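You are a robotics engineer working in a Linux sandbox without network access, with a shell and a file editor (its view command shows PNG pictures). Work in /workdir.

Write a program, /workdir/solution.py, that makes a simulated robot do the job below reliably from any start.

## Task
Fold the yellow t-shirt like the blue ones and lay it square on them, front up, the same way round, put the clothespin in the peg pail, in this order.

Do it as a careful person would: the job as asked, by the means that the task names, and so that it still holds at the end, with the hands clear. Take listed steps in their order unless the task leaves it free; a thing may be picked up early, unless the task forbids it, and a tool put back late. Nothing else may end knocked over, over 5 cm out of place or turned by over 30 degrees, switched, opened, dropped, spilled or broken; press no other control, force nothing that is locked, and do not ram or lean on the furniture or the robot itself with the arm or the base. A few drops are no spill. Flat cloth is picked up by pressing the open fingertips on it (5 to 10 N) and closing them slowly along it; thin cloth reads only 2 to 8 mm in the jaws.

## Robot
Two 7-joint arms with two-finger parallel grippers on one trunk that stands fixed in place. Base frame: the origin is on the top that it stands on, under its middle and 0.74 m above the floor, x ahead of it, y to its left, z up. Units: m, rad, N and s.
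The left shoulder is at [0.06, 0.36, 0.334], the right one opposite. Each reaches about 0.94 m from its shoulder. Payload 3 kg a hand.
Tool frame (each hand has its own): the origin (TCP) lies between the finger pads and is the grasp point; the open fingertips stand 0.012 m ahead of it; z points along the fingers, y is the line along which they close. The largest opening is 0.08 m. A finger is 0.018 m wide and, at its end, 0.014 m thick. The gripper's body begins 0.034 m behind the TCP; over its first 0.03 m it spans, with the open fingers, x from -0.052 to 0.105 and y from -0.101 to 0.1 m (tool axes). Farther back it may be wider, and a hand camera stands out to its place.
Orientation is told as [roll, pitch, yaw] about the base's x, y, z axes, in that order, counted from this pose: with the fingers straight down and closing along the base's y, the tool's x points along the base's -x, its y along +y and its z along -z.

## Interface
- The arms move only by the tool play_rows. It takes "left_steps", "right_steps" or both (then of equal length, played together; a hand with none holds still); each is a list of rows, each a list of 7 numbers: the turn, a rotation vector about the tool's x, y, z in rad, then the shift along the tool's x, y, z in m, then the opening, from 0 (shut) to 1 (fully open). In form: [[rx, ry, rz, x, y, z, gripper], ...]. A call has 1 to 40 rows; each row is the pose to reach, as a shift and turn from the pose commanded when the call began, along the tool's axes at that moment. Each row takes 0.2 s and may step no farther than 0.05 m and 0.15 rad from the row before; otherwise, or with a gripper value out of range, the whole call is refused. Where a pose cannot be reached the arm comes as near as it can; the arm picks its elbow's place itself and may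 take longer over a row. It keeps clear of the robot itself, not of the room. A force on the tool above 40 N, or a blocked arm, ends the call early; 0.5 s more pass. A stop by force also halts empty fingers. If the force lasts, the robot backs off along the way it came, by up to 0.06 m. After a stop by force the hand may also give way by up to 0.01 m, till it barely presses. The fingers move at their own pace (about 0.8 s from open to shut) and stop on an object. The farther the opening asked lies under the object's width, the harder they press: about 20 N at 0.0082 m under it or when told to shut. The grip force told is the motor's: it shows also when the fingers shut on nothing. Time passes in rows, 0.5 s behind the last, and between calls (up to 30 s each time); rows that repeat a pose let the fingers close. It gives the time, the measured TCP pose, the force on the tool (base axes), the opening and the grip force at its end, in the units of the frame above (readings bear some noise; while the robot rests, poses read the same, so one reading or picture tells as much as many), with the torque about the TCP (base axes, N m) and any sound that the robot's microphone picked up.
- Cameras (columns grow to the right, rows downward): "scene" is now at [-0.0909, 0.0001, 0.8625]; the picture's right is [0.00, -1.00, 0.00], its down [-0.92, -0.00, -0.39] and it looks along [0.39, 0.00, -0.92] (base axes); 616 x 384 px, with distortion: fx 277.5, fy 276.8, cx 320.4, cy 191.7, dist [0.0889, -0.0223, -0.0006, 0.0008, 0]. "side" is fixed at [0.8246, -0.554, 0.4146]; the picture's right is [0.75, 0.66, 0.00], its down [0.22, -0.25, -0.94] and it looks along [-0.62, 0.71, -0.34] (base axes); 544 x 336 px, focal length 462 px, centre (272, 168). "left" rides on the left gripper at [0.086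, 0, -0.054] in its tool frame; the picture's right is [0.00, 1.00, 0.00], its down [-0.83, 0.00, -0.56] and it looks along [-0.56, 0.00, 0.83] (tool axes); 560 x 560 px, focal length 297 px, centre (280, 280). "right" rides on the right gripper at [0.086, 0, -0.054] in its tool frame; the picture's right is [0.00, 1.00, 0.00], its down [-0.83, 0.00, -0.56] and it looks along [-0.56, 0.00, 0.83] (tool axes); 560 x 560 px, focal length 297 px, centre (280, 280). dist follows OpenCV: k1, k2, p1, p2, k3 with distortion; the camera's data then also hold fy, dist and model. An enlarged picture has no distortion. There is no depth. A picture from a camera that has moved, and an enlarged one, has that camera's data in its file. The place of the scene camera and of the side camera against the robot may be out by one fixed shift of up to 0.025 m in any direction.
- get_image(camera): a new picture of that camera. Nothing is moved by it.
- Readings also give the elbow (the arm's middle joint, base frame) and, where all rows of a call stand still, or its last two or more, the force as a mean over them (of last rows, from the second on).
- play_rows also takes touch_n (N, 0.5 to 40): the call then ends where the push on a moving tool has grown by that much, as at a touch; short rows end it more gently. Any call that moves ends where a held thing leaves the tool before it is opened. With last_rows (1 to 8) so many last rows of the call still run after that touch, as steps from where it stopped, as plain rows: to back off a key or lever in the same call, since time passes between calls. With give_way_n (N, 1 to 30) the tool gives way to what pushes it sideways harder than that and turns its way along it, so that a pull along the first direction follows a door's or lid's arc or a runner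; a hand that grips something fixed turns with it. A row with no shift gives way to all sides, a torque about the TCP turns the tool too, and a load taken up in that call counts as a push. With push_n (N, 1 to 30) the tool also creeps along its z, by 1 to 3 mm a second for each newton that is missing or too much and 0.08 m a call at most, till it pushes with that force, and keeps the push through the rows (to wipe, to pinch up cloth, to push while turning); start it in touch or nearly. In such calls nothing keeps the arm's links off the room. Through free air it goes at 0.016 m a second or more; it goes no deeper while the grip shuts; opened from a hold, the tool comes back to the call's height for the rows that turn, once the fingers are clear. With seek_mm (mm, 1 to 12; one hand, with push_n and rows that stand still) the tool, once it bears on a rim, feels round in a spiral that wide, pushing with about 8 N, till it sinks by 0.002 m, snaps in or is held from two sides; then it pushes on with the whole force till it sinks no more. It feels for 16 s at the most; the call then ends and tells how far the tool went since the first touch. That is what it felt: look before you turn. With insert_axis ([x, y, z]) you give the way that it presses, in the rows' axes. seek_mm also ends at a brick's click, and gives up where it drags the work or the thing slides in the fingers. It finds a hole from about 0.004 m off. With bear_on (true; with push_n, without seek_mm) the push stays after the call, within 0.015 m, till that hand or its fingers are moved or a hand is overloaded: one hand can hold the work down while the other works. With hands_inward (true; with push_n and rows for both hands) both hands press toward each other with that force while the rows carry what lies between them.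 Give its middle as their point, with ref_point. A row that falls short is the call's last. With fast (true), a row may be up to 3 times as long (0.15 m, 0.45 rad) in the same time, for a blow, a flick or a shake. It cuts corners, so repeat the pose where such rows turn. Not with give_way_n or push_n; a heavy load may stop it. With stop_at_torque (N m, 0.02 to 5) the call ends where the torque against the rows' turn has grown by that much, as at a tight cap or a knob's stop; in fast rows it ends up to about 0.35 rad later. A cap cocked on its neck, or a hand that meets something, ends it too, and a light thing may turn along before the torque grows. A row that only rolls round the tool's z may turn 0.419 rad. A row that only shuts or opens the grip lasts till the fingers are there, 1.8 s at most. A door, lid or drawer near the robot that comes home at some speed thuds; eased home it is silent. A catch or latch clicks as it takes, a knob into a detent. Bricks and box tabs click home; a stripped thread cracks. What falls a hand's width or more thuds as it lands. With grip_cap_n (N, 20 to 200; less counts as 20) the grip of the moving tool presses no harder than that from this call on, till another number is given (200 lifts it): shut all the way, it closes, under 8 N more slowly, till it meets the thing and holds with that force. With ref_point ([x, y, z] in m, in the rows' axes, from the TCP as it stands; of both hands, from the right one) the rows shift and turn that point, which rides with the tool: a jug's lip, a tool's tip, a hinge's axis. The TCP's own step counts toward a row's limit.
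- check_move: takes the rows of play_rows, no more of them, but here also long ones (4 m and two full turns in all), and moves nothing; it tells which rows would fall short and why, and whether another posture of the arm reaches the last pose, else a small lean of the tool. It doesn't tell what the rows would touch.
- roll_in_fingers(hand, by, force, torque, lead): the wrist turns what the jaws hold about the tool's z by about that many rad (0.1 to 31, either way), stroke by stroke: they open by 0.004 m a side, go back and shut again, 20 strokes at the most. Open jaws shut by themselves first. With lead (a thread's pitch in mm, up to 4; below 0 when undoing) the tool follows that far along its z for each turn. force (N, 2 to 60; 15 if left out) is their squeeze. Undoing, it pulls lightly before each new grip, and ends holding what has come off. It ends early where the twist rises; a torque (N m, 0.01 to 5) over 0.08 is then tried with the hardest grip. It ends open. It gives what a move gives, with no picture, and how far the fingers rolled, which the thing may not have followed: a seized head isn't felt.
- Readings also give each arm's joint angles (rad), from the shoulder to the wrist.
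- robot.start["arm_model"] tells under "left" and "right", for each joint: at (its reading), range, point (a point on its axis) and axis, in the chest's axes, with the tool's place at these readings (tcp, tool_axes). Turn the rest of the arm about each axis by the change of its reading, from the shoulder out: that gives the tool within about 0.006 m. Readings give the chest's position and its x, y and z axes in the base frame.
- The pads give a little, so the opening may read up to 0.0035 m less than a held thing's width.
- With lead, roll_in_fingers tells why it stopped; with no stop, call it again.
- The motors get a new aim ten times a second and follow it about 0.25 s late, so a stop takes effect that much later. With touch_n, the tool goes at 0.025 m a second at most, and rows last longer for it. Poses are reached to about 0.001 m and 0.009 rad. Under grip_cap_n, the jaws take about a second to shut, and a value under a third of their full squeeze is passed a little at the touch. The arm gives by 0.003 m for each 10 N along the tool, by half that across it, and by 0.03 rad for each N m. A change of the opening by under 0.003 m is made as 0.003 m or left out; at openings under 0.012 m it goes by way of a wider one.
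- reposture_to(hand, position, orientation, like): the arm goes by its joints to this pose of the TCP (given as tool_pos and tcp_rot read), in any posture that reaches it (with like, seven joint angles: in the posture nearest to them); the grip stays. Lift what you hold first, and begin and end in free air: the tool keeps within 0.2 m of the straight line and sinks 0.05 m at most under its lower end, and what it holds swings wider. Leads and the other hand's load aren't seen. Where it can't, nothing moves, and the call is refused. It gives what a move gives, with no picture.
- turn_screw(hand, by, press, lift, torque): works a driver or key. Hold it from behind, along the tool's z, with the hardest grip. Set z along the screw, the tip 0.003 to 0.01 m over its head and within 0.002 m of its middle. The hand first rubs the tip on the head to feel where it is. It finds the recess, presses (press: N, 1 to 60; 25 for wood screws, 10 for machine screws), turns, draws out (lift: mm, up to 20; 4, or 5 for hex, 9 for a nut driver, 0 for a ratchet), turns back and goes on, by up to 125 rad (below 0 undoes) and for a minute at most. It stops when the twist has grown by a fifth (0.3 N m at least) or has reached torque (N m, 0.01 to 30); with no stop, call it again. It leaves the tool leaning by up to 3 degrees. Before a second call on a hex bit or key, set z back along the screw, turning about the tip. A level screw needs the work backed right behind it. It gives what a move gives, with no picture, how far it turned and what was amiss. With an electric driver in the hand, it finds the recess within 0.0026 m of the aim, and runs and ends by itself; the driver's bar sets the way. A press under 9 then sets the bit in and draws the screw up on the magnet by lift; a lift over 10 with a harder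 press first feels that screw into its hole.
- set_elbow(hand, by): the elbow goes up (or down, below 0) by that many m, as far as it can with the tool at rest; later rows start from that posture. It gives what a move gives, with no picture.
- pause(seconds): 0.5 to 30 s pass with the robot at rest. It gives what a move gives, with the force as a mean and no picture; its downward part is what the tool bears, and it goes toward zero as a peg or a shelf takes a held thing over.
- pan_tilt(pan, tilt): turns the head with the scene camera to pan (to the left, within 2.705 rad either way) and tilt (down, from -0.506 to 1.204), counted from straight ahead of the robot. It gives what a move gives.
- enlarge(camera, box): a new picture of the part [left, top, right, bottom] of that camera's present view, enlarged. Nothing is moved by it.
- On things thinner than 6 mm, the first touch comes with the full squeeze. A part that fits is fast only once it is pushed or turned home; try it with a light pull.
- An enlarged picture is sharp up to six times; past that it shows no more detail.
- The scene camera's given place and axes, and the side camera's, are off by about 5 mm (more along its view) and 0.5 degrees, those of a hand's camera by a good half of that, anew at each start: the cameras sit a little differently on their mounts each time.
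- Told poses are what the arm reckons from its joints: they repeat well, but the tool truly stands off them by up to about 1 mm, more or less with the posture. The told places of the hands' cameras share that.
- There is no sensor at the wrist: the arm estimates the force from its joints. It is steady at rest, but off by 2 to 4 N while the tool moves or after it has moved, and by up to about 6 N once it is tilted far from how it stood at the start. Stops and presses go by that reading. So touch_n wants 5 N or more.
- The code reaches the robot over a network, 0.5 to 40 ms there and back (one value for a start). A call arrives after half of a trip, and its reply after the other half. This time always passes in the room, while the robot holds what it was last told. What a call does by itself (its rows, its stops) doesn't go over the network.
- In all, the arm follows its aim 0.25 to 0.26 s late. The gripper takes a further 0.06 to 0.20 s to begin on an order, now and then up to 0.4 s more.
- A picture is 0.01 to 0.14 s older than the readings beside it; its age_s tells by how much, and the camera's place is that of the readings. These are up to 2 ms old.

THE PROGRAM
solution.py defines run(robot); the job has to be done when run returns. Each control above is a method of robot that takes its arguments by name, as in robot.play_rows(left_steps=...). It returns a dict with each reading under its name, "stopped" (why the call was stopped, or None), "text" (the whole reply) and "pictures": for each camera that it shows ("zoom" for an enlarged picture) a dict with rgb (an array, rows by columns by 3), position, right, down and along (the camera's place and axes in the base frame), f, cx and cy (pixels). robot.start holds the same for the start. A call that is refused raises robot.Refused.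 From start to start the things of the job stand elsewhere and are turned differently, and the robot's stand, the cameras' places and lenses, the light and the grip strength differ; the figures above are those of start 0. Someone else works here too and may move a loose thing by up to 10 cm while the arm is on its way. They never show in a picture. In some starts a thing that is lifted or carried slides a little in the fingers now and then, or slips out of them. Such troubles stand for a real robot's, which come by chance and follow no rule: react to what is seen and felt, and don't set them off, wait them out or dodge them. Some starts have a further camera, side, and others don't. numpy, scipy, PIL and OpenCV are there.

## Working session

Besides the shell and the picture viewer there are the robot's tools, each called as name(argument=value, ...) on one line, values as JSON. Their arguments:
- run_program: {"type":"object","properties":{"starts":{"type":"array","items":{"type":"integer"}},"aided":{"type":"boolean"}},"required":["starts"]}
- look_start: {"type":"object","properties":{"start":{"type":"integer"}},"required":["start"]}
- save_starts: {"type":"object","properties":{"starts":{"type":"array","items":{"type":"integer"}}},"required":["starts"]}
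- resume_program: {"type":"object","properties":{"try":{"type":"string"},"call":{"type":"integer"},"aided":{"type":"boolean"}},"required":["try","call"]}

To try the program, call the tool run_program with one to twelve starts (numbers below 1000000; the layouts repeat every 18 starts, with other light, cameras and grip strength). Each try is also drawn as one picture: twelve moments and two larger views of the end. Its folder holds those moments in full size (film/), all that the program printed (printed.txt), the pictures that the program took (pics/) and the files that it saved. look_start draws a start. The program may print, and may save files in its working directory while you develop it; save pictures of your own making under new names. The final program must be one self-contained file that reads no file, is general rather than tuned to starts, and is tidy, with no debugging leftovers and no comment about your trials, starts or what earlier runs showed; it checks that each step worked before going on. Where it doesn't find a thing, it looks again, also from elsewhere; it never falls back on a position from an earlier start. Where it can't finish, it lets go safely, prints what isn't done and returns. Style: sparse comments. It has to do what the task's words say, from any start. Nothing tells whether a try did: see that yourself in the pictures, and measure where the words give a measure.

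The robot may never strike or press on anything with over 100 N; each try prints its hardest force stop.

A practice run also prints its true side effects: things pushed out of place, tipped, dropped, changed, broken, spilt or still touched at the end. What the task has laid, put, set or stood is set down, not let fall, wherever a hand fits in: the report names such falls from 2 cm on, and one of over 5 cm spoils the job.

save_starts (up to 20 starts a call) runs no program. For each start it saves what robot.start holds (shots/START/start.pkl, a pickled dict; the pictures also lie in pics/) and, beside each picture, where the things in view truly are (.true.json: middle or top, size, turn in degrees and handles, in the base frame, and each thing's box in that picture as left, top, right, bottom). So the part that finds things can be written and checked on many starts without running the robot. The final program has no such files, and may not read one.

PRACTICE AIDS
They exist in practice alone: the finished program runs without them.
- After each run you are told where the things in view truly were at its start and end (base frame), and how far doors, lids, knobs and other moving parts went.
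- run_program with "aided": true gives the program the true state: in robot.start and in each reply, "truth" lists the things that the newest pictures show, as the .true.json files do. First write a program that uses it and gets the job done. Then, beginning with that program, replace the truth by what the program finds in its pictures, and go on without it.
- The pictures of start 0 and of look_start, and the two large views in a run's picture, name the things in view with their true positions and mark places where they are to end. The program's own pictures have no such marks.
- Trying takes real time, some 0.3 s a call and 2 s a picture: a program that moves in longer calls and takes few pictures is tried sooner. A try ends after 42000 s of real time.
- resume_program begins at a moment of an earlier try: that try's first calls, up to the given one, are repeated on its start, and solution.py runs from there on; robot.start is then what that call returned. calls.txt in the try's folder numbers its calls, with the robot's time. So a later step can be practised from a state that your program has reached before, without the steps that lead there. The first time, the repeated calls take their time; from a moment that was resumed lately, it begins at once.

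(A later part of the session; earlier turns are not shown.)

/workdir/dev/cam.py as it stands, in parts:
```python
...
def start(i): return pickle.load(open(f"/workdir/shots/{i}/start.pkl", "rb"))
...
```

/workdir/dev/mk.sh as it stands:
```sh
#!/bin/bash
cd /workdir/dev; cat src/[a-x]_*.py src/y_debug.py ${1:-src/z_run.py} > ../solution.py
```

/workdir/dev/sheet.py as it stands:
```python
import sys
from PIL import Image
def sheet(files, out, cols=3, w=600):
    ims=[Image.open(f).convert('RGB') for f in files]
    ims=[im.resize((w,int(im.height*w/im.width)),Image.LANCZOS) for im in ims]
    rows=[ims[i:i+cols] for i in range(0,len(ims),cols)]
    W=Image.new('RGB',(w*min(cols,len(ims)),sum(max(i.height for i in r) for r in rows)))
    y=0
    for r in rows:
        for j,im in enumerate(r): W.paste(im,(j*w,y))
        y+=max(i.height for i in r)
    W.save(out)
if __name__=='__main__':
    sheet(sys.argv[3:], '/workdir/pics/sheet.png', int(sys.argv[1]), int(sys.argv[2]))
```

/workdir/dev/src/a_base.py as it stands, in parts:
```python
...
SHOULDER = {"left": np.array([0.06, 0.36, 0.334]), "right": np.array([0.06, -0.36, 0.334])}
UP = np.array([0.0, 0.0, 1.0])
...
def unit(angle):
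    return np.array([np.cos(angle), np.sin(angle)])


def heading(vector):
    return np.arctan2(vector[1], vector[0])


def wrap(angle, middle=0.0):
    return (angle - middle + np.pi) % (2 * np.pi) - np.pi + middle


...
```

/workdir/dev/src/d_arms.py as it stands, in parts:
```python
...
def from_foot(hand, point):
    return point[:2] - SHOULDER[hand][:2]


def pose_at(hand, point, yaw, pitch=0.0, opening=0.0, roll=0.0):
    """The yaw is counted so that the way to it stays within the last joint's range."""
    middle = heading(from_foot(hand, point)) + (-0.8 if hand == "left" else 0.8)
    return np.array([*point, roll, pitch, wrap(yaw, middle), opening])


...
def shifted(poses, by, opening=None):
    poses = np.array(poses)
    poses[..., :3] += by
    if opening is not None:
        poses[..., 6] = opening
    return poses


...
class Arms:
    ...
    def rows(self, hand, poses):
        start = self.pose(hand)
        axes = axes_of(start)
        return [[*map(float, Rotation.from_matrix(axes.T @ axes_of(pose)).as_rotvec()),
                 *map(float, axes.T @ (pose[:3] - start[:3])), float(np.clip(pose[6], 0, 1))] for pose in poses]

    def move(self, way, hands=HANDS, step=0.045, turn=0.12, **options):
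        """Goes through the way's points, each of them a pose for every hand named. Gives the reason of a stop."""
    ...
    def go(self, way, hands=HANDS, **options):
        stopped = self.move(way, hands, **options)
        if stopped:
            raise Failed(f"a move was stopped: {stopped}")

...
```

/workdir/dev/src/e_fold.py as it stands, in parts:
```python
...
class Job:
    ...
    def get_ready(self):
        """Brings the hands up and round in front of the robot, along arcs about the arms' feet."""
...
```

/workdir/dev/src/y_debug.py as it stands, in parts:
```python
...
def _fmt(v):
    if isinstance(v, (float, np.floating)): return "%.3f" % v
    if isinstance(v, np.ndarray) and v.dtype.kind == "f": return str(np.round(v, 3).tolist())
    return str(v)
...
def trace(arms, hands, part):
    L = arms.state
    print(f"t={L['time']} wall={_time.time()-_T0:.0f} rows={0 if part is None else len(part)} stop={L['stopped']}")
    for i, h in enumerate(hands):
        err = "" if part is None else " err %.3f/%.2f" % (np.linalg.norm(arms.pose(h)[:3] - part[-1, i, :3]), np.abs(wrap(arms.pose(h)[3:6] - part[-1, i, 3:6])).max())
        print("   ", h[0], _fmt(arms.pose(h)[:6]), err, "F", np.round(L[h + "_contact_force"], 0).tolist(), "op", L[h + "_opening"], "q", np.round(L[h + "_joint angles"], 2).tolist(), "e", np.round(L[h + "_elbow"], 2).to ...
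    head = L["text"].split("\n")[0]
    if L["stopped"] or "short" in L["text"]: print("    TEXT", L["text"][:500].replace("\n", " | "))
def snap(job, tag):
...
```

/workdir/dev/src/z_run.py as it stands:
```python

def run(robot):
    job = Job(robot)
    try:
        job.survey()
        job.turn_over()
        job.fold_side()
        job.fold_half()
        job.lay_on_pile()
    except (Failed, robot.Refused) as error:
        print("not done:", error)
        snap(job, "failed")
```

run_program(starts=[0,4,17,16], aided=true)

```text
start 0: the program ran to its end; ended at 5 s after 18 calls; force stops 0; side effects: none; picture: runs/015_start0/film.png
truly, at the start (base frame, m): small yellow t-shirt middle [0.354, -0.155, 0.002], its own corners (two of the hem, then the upper outer ends) [[0.604, -0.291, 0.002], [0.563, 0.039, 0.002], [0.209, 0.081, 0.003], [0.272, -0.42, 0.003]], the middle of its top edge [0.153, -0.18, 0.002], 100% lying open; clothespin middle [0.006, 0.215, 0.005], turned -131.0 degrees; peg pail middle [0.199, 0.224, 0.043], turned 154.0 degrees; small folded blue t-shirt middle [0.488, 0.245, 0.031], turned 86.0 degrees; small folded blue t-shirt middle [0.478, 0.246, 0.01], turned 83.0 degrees
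truly, at the end (base frame, m): small yellow t-shirt middle [0.354, -0.155, 0.002], its own corners (two of the hem, then the upper outer ends) [[0.604, -0.291, 0.002], [0.563, 0.039, 0.002], [0.209, 0.081, 0.003], [0.272, -0.42, 0.003]], the middle of its top edge [0.153, -0.18, 0.002], 100% lying open; clothespin middle [0.006, 0.215, 0.005], turned -131.0 degrees; peg pail middle [0.199, 0.224, 0.043], turned 154.0 degrees; small folded blue t-shirt middle [0.488, 0.245, 0.031], turned 86.0 degrees; small folded blue t-shirt middle [0.478, 0.246, 0.01], turned 83.0 degrees

start 4: the program ran to its end; ended at 7 s after 18 calls; force stops 0; side effects: none; picture: runs/015_start4/film.png
truly, at the start (base frame, m): small yellow t-shirt middle [0.395, -0.056, 0.002], its own corners (two of the hem, then the upper outer ends) [[0.628, -0.221, 0.002], [0.625, 0.112, 0.002], [0.279, 0.195, 0.003], [0.282, -0.309, 0.003]], the middle of its top edge [0.192, -0.057, 0.002], 100% lying open; clothespin middle [0.031, 0.178, 0.005], turned -93.0 degrees; peg pail middle [0.252, 0.304, 0.043], turned 170.0 degrees; small folded blue t-shirt middle [0.493, 0.416, 0.031], turned 99.0 degrees; small folded blue t-shirt middle [0.482, 0.405, 0.01], turned 96.0 degrees
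truly, at the end (base frame, m): small yellow t-shirt middle [0.395, -0.056, 0.002], its own corners (two of the hem, then the upper outer ends) [[0.628, -0.221, 0.002], [0.625, 0.112, 0.002], [0.279, 0.195, 0.003], [0.282, -0.309, 0.003]], the middle of its top edge [0.192, -0.057, 0.002], 100% lying open; clothespin middle [0.031, 0.178, 0.005], turned -93.0 degrees; peg pail middle [0.252, 0.304, 0.043], turned 170.0 degrees; small folded blue t-shirt middle [0.493, 0.416, 0.031], turned 99.0 degrees; small folded blue t-shirt middle [0.482, 0.405, 0.01], turned 96.0 degrees

start 17: the program ran to its end; ended at 5 s after 18 calls; force stops 0; side effects: none; picture: runs/015_start17/film.png
truly, at the start (base frame, m): small yellow t-shirt middle [0.356, -0.142, 0.002], its own corners (two of the hem, then the upper outer ends) [[0.591, -0.303, 0.002], [0.583, 0.03, 0.002], [0.235, 0.107, 0.003], [0.247, -0.397, 0.002]], the middle of its top edge [0.153, -0.147, 0.002], 100% lying open; clothespin middle [0.01, 0.203, 0.005], turned -32.0 degrees; peg pail middle [0.247, 0.377, 0.043], turned 103.0 degrees; small folded blue t-shirt middle [0.491, 0.221, 0.031], turned 100.0 degrees; small folded blue t-shirt middle [0.48, 0.209, 0.01], turned 97.0 degrees
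truly, at the end (base frame, m): small yellow t-shirt middle [0.356, -0.142, 0.002], its own corners (two of the hem, then the upper outer ends) [[0.591, -0.303, 0.002], [0.583, 0.03, 0.002], [0.235, 0.107, 0.003], [0.247, -0.397, 0.002]], the middle of its top edge [0.153, -0.147, 0.002], 100% lying open; clothespin middle [0.01, 0.203, 0.005], turned -32.0 degrees; peg pail middle [0.247, 0.377, 0.043], turned 103.0 degrees; small folded blue t-shirt middle [0.491, 0.221, 0.031], turned 100.0 degrees; small folded blue t-shirt middle [0.48, 0.209, 0.01], turned 97.0 degrees

start 16: the program ran to its end; ended at 8 s after 18 calls; force stops 0; side effects: none; picture: runs/015_start16/film.png
truly, at the start (base frame, m): small yellow t-shirt middle [0.318, 0.074, 0.002], its own corners (two of the hem, then the upper outer ends) [[0.374, -0.206, 0.002], [0.601, 0.037, 0.002], [0.406, 0.336, 0.003], [0.062, -0.033, 0.003]], the middle of its top edge [0.17, 0.212, 0.002], 100% lying open; clothespin middle [0.202, 0.533, 0.005], turned -102.0 degrees; peg pail middle [0.479, 0.499, 0.043], turned 33.0 degrees; small folded blue t-shirt middle [0.707, 0.327, 0.031], turned 53.0 degrees; small folded blue t-shirt middle [0.692, 0.328, 0.01], turned 51.0 degrees
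truly, at the end (base frame, m): small yellow t-shirt middle [0.318, 0.074, 0.002], its own corners (two of the hem, then the upper outer ends) [[0.374, -0.206, 0.002], [0.601, 0.037, 0.002], [0.406, 0.336, 0.003], [0.062, -0.033, 0.003]], the middle of its top edge [0.17, 0.212, 0.002], 100% lying open; clothespin middle [0.202, 0.533, 0.005], turned -102.0 degrees; peg pail middle [0.479, 0.499, 0.043], turned 33.0 degrees; small folded blue t-shirt middle [0.707, 0.327, 0.031], turned 53.0 degrees; small folded blue t-shirt middle [0.692, 0.328, 0.01], turned 51.0 degrees
```

```bash
cd /workdir; for r in runs/015*; do echo $r; grep -v "^t=\|^    " $r/log.txt | sed 's/hand out of reach, approached as far as the arm can//; s/every row is in reach/OK/' | cut -c1-250; done
```

```text
runs/015_start0
pin [0.006, 0.215, 0.005] -131.0 pail [0.199, 0.224, 0.043]
yaw 4.00 pitch -0.3 wrist [0.046, 0.261, 0.214] st 0.545 right hand would fall short: row 4, 5, 6 (row 4: the arm would meet the other arm; short by 0.028 m and 0.262 rad; no clear posture reaches the last pose from here)
yaw 4.00 pitch 0.0 wrist [0.006, 0.215, 0.223] st 0.502 right hand would fall short: row 4, 5, 6 (row 4: the arm would meet the other arm; short by 0.044 m and 0.419 rad; no clear posture reaches the last pose from here)
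yaw 4.00 pitch 0.3 wrist [-0.034, 0.169, 0.214] st 0.471 right hand would fall short: row 4, 5, 6 (row 4: the arm would meet the other arm; short by 0.028 m and 0.262 rad; no clear posture reaches the last pose from here; it does with the tool turned
yaw 4.00 pitch 0.6 wrist [-0.071, 0.127, 0.187] st 0.453 right hand would fall short: row 5, 6 (row 5: the arm would meet the robot's body; short by 0.028 m and 0.0 rad; no clear posture reaches the last pose from here; it does with the tool turned b
yaw 4.00 pitch 0.8 wrist [-0.091, 0.103, 0.16] st 0.448 right hand would fall short: row 3, 4, 5, 6 (row 3: the arm would meet the other arm; short by 0.048 m and 0.471 rad; another posture of the arm reaches the last pose)
yaw 0.86 pitch -0.3 wrist [-0.034, 0.169, 0.214] st 0.471 right hand would fall short: row 4, 5, 6 (row 4: the arm would meet the other arm; short by 0.01 m and 0.017 rad; no clear posture reaches the last pose from here; it does with the tool turned
yaw 0.86 pitch 0.0 wrist [0.006, 0.215, 0.223] st 0.502 right hand would fall short: row 4, 5, 6 (row 4: the arm would meet the other arm; short by 0.044 m and 0.017 rad; no clear posture reaches the last pose from here)
yaw 0.86 pitch 0.3 wrist [0.046, 0.261, 0.214] st 0.545 right hand would fall short: row 4, 5, 6 (row 4: the arm would meet the other arm; short by 0.041 m and 0.052 rad; no clear posture reaches the last pose from here)
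yaw 0.86 pitch 0.6 wrist [0.083, 0.303, 0.187] st 0.595 right hand would fall short: row 4, 5, 6 (row 4: the arm would meet the other arm; short by 0.048 m and 0.087 rad; no clear posture reaches the last pose from here)
yaw 0.86 pitch 0.8 wrist [0.103, 0.327, 0.16] st 0.630 right hand would fall short: row 4, 5, 6 (row 4: the arm would meet the other arm; short by 0.048 m and 0.122 rad; no clear posture reaches the last pose from here)
pail yaw -1.00 right hand would fall short: row 4, 5 (row 4: the arm would meet the other arm; short by 0.014 m and 0.105 rad; no clear posture reaches the last pose from here; it does with the tool turned by [0.052, 0.262, 0.0] rad about the ba
pail yaw 0.00 OK
pail yaw 1.00 right hand would fall short: row 5 (row 5: the arm would meet the robot's body; short by 0.067 m and 0.0 rad; no clear posture reaches the last pose from here; it does with the tool turned by [0.14, 0.227, 0.0] rad about the base 
pail yaw 2.00 OK
pail yaw 3.00 OK
runs/015_start16
pin [0.202, 0.533, 0.005] -102.0 pail [0.479, 0.499, 0.043]
yaw -1.78 pitch -0.3 wrist [0.215, 0.593, 0.214] st 0.217 OK
yaw -1.78 pitch 0.0 wrist [0.202, 0.533, 0.223] st 0.175 left hand would fall short: row 5, 6 (row 5: joint 4 at its end (1 is at the shoulder); short by 0.054 m and 0.0 rad; another posture of the arm reaches the last pose)
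yaw -1.78 pitch 0.3 wrist [0.189, 0.473, 0.214] st 0.164 left hand would fall short: row 5, 6 (row 5: joint 4 at its end (1 is at the shoulder); short by 0.113 m and 0.0 rad; another posture of the arm reaches the last pose)
yaw -1.78 pitch 0.6 wrist [0.178, 0.419, 0.187] st 0.168 left hand would fall short: row 4, 5, 6 (row 4: joint 4 at its end (1 is at the shoulder); short by 0.019 m and 0.175 rad; another posture of the arm reaches the last pose)
yaw -1.78 pitch 0.8 wrist [0.171, 0.388, 0.16] st 0.164 left hand would fall short: row 4, 5, 6 (row 4: the arm would meet the robot's body; short by 0.02 m and 0.192 rad; no clear posture reaches the last pose from here; it does with the tool turned
yaw 1.36 pitch -0.3 wrist [0.189, 0.473, 0.214] st 0.164 left hand would fall short: row 5, 6 (row 5: joint 4 at its end (1 is at the shoulder); short by 0.113 m and 0.0 rad; another posture of the arm reaches the last pose)
yaw 1.36 pitch 0.0 wrist [0.202, 0.533, 0.223] st 0.175 left hand would fall short: row 5, 6 (row 5: joint 4 at its end (1 is at the shoulder); short by 0.054 m and 0.0 rad; another posture of the arm reaches the last pose)
yaw 1.36 pitch 0.3 wrist [0.215, 0.593, 0.214] st 0.217 OK
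yaw 1.36 pitch 0.6 wrist [0.226, 0.647, 0.187] st 0.277 OK
yaw 1.36 pitch 0.8 wrist [0.233, 0.678, 0.16] st 0.320 OK
pail yaw -1.00 OK
pail yaw 0.00 OK
pail yaw 1.00 OK
pail yaw 2.00 OK
pail yaw -3.28 OK
runs/015_start17
pin [0.01, 0.203, 0.005] -32.0 pail [0.247, 0.377, 0.043]
yaw -0.56 pitch -0.3 wrist [-0.042, 0.235, 0.214] st 0.528 right hand would fall short: row 4, 5, 6 (row 4: the arm would meet the other arm; short by 0.068 m and 0.349 rad; no clear posture reaches the last pose from here)
yaw -0.56 pitch 0.0 wrist [0.01, 0.203, 0.223] st 0.490 right hand would fall short: row 4, 5, 6 (row 4: the arm would meet the other arm; short by 0.032 m and 0.157 rad; no clear posture reaches the last pose from here)
yaw -0.56 pitch 0.3 wrist [0.062, 0.171, 0.214] st 0.463 right hand would fall short: row 5, 6 (row 5: the arm would meet the robot's body; short by 0.078 m and 0.0 rad; no clear posture reaches the last pose from here; it does with the tool turned b
yaw -0.56 pitch 0.6 wrist [0.109, 0.141, 0.187] st 0.449 right hand would fall short: row 5, 6 (row 5: the arm would meet the robot's body; short by 0.067 m and 0.0 rad; no clear posture reaches the last pose from here; it does with the tool turned b
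yaw -0.56 pitch 0.8 wrist [0.136, 0.124, 0.16] st 0.446 right hand would fall short: row 5, 6 (row 5: the arm would meet the robot's body; short by 0.053 m and 0.0 rad; no clear posture reaches the last pose from here; it does with the tool turned by
yaw 2.58 pitch -0.3 wrist [0.062, 0.171, 0.214] st 0.463 right hand would fall short: row 5, 6 (row 5: the arm would meet the robot's body; short by 0.078 m and 0.0 rad; no clear posture reaches the last pose from here; it does with the tool turned b
yaw 2.58 pitch 0.0 wrist [0.01, 0.203, 0.223] st 0.490 right hand would fall short: row 4, 5, 6 (row 4: the arm would meet the other arm; short by 0.032 m and 0.175 rad; no clear posture reaches the last pose from here)
yaw 2.58 pitch 0.3 wrist [-0.042, 0.235, 0.214] st 0.528 right hand would fall short: row 3, 4, 5, 6 (row 3: the arm would meet the other arm; short by 0.006 m and 0.035 rad; no clear posture reaches the last pose from here)
yaw 2.58 pitch 0.6 wrist [-0.089, 0.265, 0.187] st 0.573 right hand would fall short: row 3, 4, 5, 6 (row 3: the arm would meet the other arm; short by 0.037 m and 0.209 rad; no clear posture reaches the last pose from here)
yaw 2.58 pitch 0.8 wrist [-0.116, 0.282, 0.16] st 0.605 right hand would fall short: row 3, 4, 5, 6 (row 3: the arm would meet the other arm; short by 0.051 m and 0.297 rad; no clear posture reaches the last pose from here)
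pail yaw -1.00 right hand would fall short: row 4, 5 (row 4: the arm would meet the other arm; short by 0.089 m and 0.489 rad; no clear posture reaches the last pose from here; it does with the tool turned by [0.436, 0.279, 0.0] rad about the ba
pail yaw 0.00 right hand would fall short: row 4, 5 (row 4: the arm would meet the other arm; short by 0.057 m and 0.157 rad; no clear posture reaches the last pose from here; it does with the tool turned by [0.367, 0.367, 0.0] rad about the ba
pail yaw 1.00 right hand would fall short: row 4, 5 (row 4: the arm would meet the other arm; short by 0.046 m and 0.0 rad; another posture of the arm reaches the last pose)
pail yaw 2.00 right hand would fall short: row 4, 5 (row 4: the arm would meet the other arm; short by 0.046 m and 0.122 rad; no clear posture reaches the last pose from here; it does with the tool turned by [0.471, 0.209, 0.0] rad about the ba
pail yaw 3.00 right hand would fall short: row 4, 5 (row 4: the arm would meet the other arm; short by 0.034 m and 0.192 rad; another posture of the arm reaches the last pose)
runs/015_start4
pin [0.031, 0.178, 0.005] -93.0 pail [0.252, 0.304, 0.043]
yaw 4.66 pitch -0.3 wrist [0.034, 0.239, 0.214] st 0.524 right hand would fall short: row 4, 5, 6 (row 4: the arm would meet the other arm; short by 0.025 m and 1.99 rad; no clear posture reaches the last pose from here)
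yaw 4.66 pitch 0.0 wrist [0.031, 0.178, 0.223] st 0.464 right hand would fall short: row 4, 5, 6 (row 4: the arm would meet the robot's body; short by 0.006 m and 0.489 rad; no clear posture reaches the last pose from here; it does with the tool turn
yaw 4.66 pitch 0.3 wrist [0.028, 0.117, 0.214] st 0.420 right hand would fall short: row 4, 5, 6 (row 4: the arm would meet the robot's body; short by 0.002 m and 0.157 rad; no clear posture reaches the last pose from here; it does with the tool turn
yaw 4.66 pitch 0.6 wrist [0.025, 0.061, 0.187] st 0.401 right hand would fall short: row 4 (row 4: the arm would meet the other arm; short by 0.051 m and 3.997 rad; no clear posture reaches the last pose from here; it does with the tool turned by [0.
yaw 4.66 pitch 0.8 wrist [0.023, 0.03, 0.16] st 0.405 right hand would fall short: row 4, 5, 6 (row 4: the arm would meet the other arm; short by 0.053 m and 4.171 rad; no clear posture reaches the last pose from here; it does with the tool turned by
yaw 1.52 pitch -0.3 wrist [0.028, 0.117, 0.214] st 0.420 OK
yaw 1.52 pitch 0.0 wrist [0.031, 0.178, 0.223] st 0.464 right hand would fall short: row 5, 6 (row 5: the arm would meet the other arm; short by 0.114 m and 0.0 rad; another posture of the arm reaches the last pose)
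yaw 1.52 pitch 0.3 wrist [0.034, 0.239, 0.214] st 0.524 right hand would fall short: row 4, 5, 6 (row 4: the arm would meet the other arm; short by 0.048 m and 0.105 rad; no clear posture reaches the last pose from here; it does with the tool turned 
yaw 1.52 pitch 0.6 wrist [0.037, 0.295, 0.187] st 0.591 right hand would fall short: row 4, 5, 6 (row 4: the arm would meet the other arm; short by 0.067 m and 0.192 rad; no clear posture reaches the last pose from here; it does with the tool turned 
yaw 1.52 pitch 0.8 wrist [0.039, 0.326, 0.16] st 0.635 right hand would fall short: row 3, 4, 5, 6 (row 3: the arm would meet the other arm; short by 0.021 m and 0.07 rad; no clear posture reaches the last pose from here)
pail yaw -1.00 right hand would fall short: row 4, 5 (row 4: the arm would meet the other arm; short by 0.052 m and 0.349 rad; another posture of the arm reaches the last pose)
pail yaw 0.00 right hand would fall short: row 4, 5 (row 4: the arm would meet the other arm; short by 0.012 m and 0.035 rad; no clear posture reaches the last pose from here; it does with the tool turned by [0.0, 0.262, 0.0] rad about the base
pail yaw 1.00 right hand would fall short: row 4, 5 (row 4: the arm would meet the other arm; short by 0.012 m and 0.0 rad; no clear posture reaches the last pose from here; it does with the tool turned by [-0.227, 0.14, 0.0] rad about the base
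pail yaw 2.00 OK
pail yaw 3.00 OK
```

```bash
cd /workdir/dev; cat > src/z_pin0.py <<'E'

import sys
def like(hand, pose, flip):
    radius, bearing = np.linalg.norm(from_foot(hand, pose)), heading(from_foot(hand, pose))
    reach, drop = radius - 0.088 * np.cos(flip), SHOULDER[hand][2] - pose[2] - 0.207
    span = np.hypot(reach, drop)
    upper, fore = 0.3266, 0.3928
    elbow = np.pi - np.arccos(np.clip((upper**2 + fore**2 - span**2) / (2 * upper * fore), -1, 1)) + 0.467
    shoulder = np.pi / 2 + np.arctan2(drop, reach) - np.arccos(np.clip((upper**2 + span**2 - fore**2) / (2 * upper * span), -1, 1)) - 0.255
    bend = np.pi - shoulder - elbow
    return [-bearing, shoulder, 0, elbow, flip, bend * np.cos(flip), wrap(pose[5] - bearing + flip, -0.785)]

def run(robot):
    sys.stdout = open("log.txt", "w", 1)
    job = Job(robot); arms = job.arms
    tr = robot.start["truth"]
    pin = [t for t in tr if "clothespin" in t["name"]][0]; pail = [t for t in tr if "pail" in t["name"]][0]
    print("q0", robot.start["left_joint angles"], _fmt(np.array(like("left", arms.pose("left"), 0))), _fmt(arms.pose("left")))
    job.get_ready()
    p = np.array([*pin["centre"][:2], 0.015]); a = np.radians(pin["yaw"])
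    hand = "left"
    arms.go([[pose_at("left", np.array([0.42, 0.25, 0.25]), 0, 0, 0.35), pose_at("right", np.array([0.45, -0.4, 0.35]), 0, 0, 0.4)]])
    print("q1", arms.state["left_joint angles"], _fmt(np.array(like("left", arms.pose("left"), 0))), _fmt(arms.pose("left")))
    print("pin", pin["centre"], pin["yaw"], "pail", pail["centre"])
    def clear(pose):
        r = robot.check_move(**{hand + "_steps": arms.rows(hand, [pose])})["text"]
        return "Y" if "every row" in r else "y" if "another posture" in r else "."
    good = []
    away = np.sign(unit(a) @ from_foot(hand, p))
    for yaw in np.arange(0, 2 * np.pi - 0.01, np.pi / 8):
        line = ""
        for along in (0, 0.02):
            for pitch in (-0.3, 0, 0.3, 0.6):
                pose = pose_at(hand, p + np.append(away * along * unit(a), 0), a + yaw, pitch, 0.35)
                c = clear(pose); line += c
                if c != ".": good.append((abs(wrap(2 * yaw)) + abs(pitch) + along * 10, pose))
            line += " "
        print("%4d" % np.degrees(wrap(a + yaw)), line)
    line = ""
    for yaw in np.arange(0, 2 * np.pi - 0.01, np.pi / 8):
        line += clear(pose_at(hand, np.array([*pail["centre"][:2], 0.05]), yaw, 0, 0.2))
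    print("pail", line)
    pose = min(good, key=lambda g: g[0])[1]
    print("chosen", _fmt(pose))
    for flip in (2.4, -2.4):
        hover = shifted(pose, 0.13 * UP)
        try:
            arms.state = robot.reposture_to(hand=hand, position=list(map(float, hover[:3])), orientation=list(map(float, wrap(hover[3:6]))), like=list(map(float, like(hand, hover, flip))))
        except robot.Refused as e:
            print("refused", e); continue
        print("like", _fmt(np.array(like(hand, hover, flip)))); trace(arms, [hand], None)
        way = [shifted(pose, h * UP) for h in (0.1, 0.07, 0.04, 0.02, 0)]
        print(robot.check_move(left_steps=arms.rows(hand, way))["text"][:250])
        arms.move(way[:4], [hand]); snap(job, "low")
        arms.move([hover], [hand])
E
./mk.sh src/z_pin0.py
```

```text
(no output)
```

run_program(starts=[0,5,17], aided=true)

```text
start 0: the program ran to its end; ended at 7 s after 148 calls; force stops 0; side effects: none; picture: runs/016_start0/film.png
truly, at the start (base frame, m): small yellow t-shirt middle [0.354, -0.155, 0.002], its own corners (two of the hem, then the upper outer ends) [[0.604, -0.291, 0.002], [0.563, 0.039, 0.002], [0.209, 0.081, 0.003], [0.272, -0.42, 0.003]], the middle of its top edge [0.153, -0.18, 0.002], 100% lying open; clothespin middle [0.006, 0.215, 0.005], turned -131.0 degrees; peg pail middle [0.199, 0.224, 0.043], turned 154.0 degrees; small folded blue t-shirt middle [0.488, 0.245, 0.031], turned 86.0 degrees; small folded blue t-shirt middle [0.478, 0.246, 0.01], turned 83.0 degrees
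truly, at the end (base frame, m): small yellow t-shirt middle [0.354, -0.155, 0.002], its own corners (two of the hem, then the upper outer ends) [[0.604, -0.291, 0.002], [0.563, 0.039, 0.002], [0.209, 0.081, 0.003], [0.272, -0.42, 0.003]], the middle of its top edge [0.153, -0.18, 0.002], 100% lying open; clothespin middle [0.006, 0.215, 0.005], turned -131.0 degrees; peg pail middle [0.199, 0.224, 0.043], turned 154.0 degrees; small folded blue t-shirt middle [0.488, 0.245, 0.031], turned 86.0 degrees; small folded blue t-shirt middle [0.478, 0.246, 0.01], turned 83.0 degrees

start 5: the program ran to its end; ended at 8 s after 148 calls; force stops 0; side effects: none; picture: runs/016_start5/film.png
truly, at the start (base frame, m): small yellow t-shirt middle [0.36, -0.145, 0.002], its own corners (two of the hem, then the upper outer ends) [[0.613, -0.277, 0.002], [0.566, 0.053, 0.002], [0.211, 0.089, 0.003], [0.282, -0.411, 0.003]], the middle of its top edge [0.159, -0.173, 0.002], 100% lying open; clothespin middle [0.077, 0.225, 0.005], turned 90.0 degrees; peg pail middle [0.209, 0.248, 0.043], turned -83.0 degrees; small folded blue t-shirt middle [0.496, 0.315, 0.031], turned 76.0 degrees; small folded blue t-shirt middle [0.487, 0.315, 0.01], turned 74.0 degrees
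truly, at the end (base frame, m): small yellow t-shirt middle [0.36, -0.145, 0.002], its own corners (two of the hem, then the upper outer ends) [[0.613, -0.277, 0.002], [0.566, 0.053, 0.002], [0.211, 0.089, 0.003], [0.282, -0.411, 0.003]], the middle of its top edge [0.159, -0.173, 0.002], 100% lying open; clothespin middle [0.077, 0.225, 0.005], turned 90.0 degrees; peg pail middle [0.209, 0.248, 0.043], turned -83.0 degrees; small folded blue t-shirt middle [0.496, 0.315, 0.031], turned 76.0 degrees; small folded blue t-shirt middle [0.487, 0.315, 0.01], turned 74.0 degrees

start 17: the program ran to its end; ended at 17 s after 154 calls; force stops 0; side effects: none; picture: runs/016_start17/film.png
truly, at the start (base frame, m): small yellow t-shirt middle [0.356, -0.142, 0.002], its own corners (two of the hem, then the upper outer ends) [[0.591, -0.303, 0.002], [0.583, 0.03, 0.002], [0.235, 0.107, 0.003], [0.247, -0.397, 0.002]], the middle of its top edge [0.153, -0.147, 0.002], 100% lying open; clothespin middle [0.01, 0.203, 0.005], turned -32.0 degrees; peg pail middle [0.247, 0.377, 0.043], turned 103.0 degrees; small folded blue t-shirt middle [0.491, 0.221, 0.031], turned 100.0 degrees; small folded blue t-shirt middle [0.48, 0.209, 0.01], turned 97.0 degrees
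truly, at the end (base frame, m): small yellow t-shirt middle [0.356, -0.142, 0.002], its own corners (two of the hem, then the upper outer ends) [[0.591, -0.303, 0.002], [0.583, 0.03, 0.002], [0.235, 0.107, 0.003], [0.247, -0.397, 0.002]], the middle of its top edge [0.153, -0.147, 0.002], 100% lying open; clothespin middle [0.01, 0.203, 0.005], turned -32.0 degrees; peg pail middle [0.247, 0.377, 0.043], turned 103.0 degrees
```

```bash
cd /workdir; for r in runs/016*; do echo $r; tail -n +7 $r/log.txt | grep -v "^t=" | sed 's/every row is in reach/OK/' | cut -c1-230 | awk '/^ *-?[0-9]+ [.yY]/{printf "%s |", $0; next}{print}'; done;  python3 dev/sheet.py 2 900 runs/016*/snap*.png
```

```text
runs/016_start0
    r [0.452, -0.399, 0.35, 0.0, 0.0, 0.002]  err 0.002/0.00 F [-0.0, 1.0, -1.0] op 0.032 q [0.08, -0.5, -0.16, 2.52, -0.09, 1.12, -0.03] e [-0.02, -0.38, 0.65]
q1 [0.147, -0.412, 0.155, 2.724, 0.086, 0.829, 0.23] [0.296, -0.408, 0.0, 2.726, 0.0, 0.824, 0.296] [0.42, 0.25, 0.25, 0.0, 0.002, 0.0, 0.35]
pin [0.006, 0.215, 0.005] -131.0 pail [0.199, 0.224, 0.043]
-131 ...y ...y  |-108 .... ...y  | -86 .... ...y  | -63 .... ...y  | -40 .... ....  | -18 .... ....  |   4 .... ....  |  26 .... ....  |  49 .... y...  |  71 y... .y..  |  94 y... .y..  | 116 .... y...  | 139 .... ....  | 161 .... ....  |-176 .... ....  |-153 .... ....  |pail y...yyyyy...y...
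chosen [-0.007, 0.2, 0.015, 0.0, -0.3, -5.428, 0.35]
refused it found no way there; nothing moved
refused it found no way there; nothing moved
runs/016_start17
    r [0.451, -0.4, 0.351, -0.005, 0.004, 0.002]  err 0.001/0.00 F [-2.0, 0.0, 0.0] op 0.0324 q [0.09, -0.5, -0.17, 2.51, -0.1, 1.13, -0.02] e [-0.02, -0.38, 0.65]
q1 [0.117, -0.414, 0.185, 2.723, 0.101, 0.829, 0.218] [0.296, -0.407, 0.0, 2.725, 0.0, 0.824, 0.294] [0.42, 0.25, 0.25, 0.0, 0.002, -0.002, 0.35]
pin [0.01, 0.203, 0.005] -32.0 pail [0.247, 0.377, 0.043]
 -31 .... ....  |  -9 .... ....  |  13 .... ....  |  35 .... ....  |  58 y... yy..  |  80 .y.. .y..  | 103 .y.. .y..  | 125 .... yy..  | 148 .... ....  | 170 .... ....  |-167 .... ....  |-144 .... ...y  |-122 ...y ...y  | -99 ...y ...y  | -77 ...y ...y  | -54 ...y ...y  |pail ..y...yyyyy...y.
chosen [0.027, 0.192, 0.015, 0.0, 0.0, -4.093, 0.35]
refused it found no way there; nothing moved
like [1.765, -0.278, 0.0, 2.964, -2.4, -0.336, 1.556]
    l [0.027, 0.192, 0.145, 0.003, -0.002, -4.092]  F [2.0, 1.0, -0.0] op 0.0278 q [1.1, -0.26, 0.53, 2.91, -2.85, -0.47, 0.4] e [0.02, 0.35, 0.66]
left hand would fall short: row 2, 3, 4, 5 (row 2: the arm would meet the robot's body; short by 0.025 m and 0.0 rad; no clear posture reaches the last pose from here; it does with the tool turned by [0.157, -0.209, 0.0] rad about
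    l [0.026, 0.192, 0.11, -0.003, 0.002, -4.091]  err 0.075/0.00 F [0.0, 2.0, -1.0] op 0.0278 q [0.81, -0.12, 0.84, 2.9, -2.88, -0.33, 0.46] e [0.03, 0.31, 0.65]
    TEXT time: 15.6 | left_tool_pos: [0.0265, 0.1917, 0.1099] | left_tcp_rot: [-0.003, 0.002, 2.192] | left_contact_force: [0.5, 1.6, -1.1] | left_wrist_torque: [-0.28, -0.04, 0.0] | left_opening: 0.0278 | left_grasp_force: 0.0 | 
-- snap 1 low
    l [0.027, 0.193, 0.145, 0.002, 0.0, -4.091]  err 0.001/0.00 F [2.0, 1.0, -2.0] op 0.0278 q [0.93, -0.3, 0.66, 2.92, -2.75, -0.49, 0.26] e [0.0, 0.35, 0.66]
runs/016_start5
    r [0.45, -0.4, 0.351, 0.002, -0.002, 0.0]  err 0.001/0.00 F [1.0, 1.0, 1.0] op 0.0315 q [0.21, -0.52, -0.28, 2.52, -0.15, 1.13, 0.03] e [-0.02, -0.4, 0.65]
q1 [0.079, -0.417, 0.227, 2.719, 0.127, 0.838, 0.202] [0.298, -0.411, 0.0, 2.724, 0.0, 0.829, 0.3] [0.42, 0.25, 0.251, -0.002, 0.005, 0.002, 0.35]
pin [0.077, 0.225, 0.005] 90.0 pail [0.209, 0.248, 0.043]
  90 .... y...  | 112 .... y...  | 135 .... y...  | 157 .... ....  |-180 .... ....  |-157 .... ....  |-135 .... ....  |-112 .... ...y  | -90 .... ....  | -67 .... ....  | -45 .... ...Y  | -22 .... ....  |   0 .... ....  |  22 .... ....  |  45 .... ....  |  67 .... y...  |pail y....yyyy...y...
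chosen [0.077, 0.205, 0.015, 0.0, -0.3, -4.712, 0.35]
refused it found no way there; nothing moved
refused it found no way there; nothing moved
```

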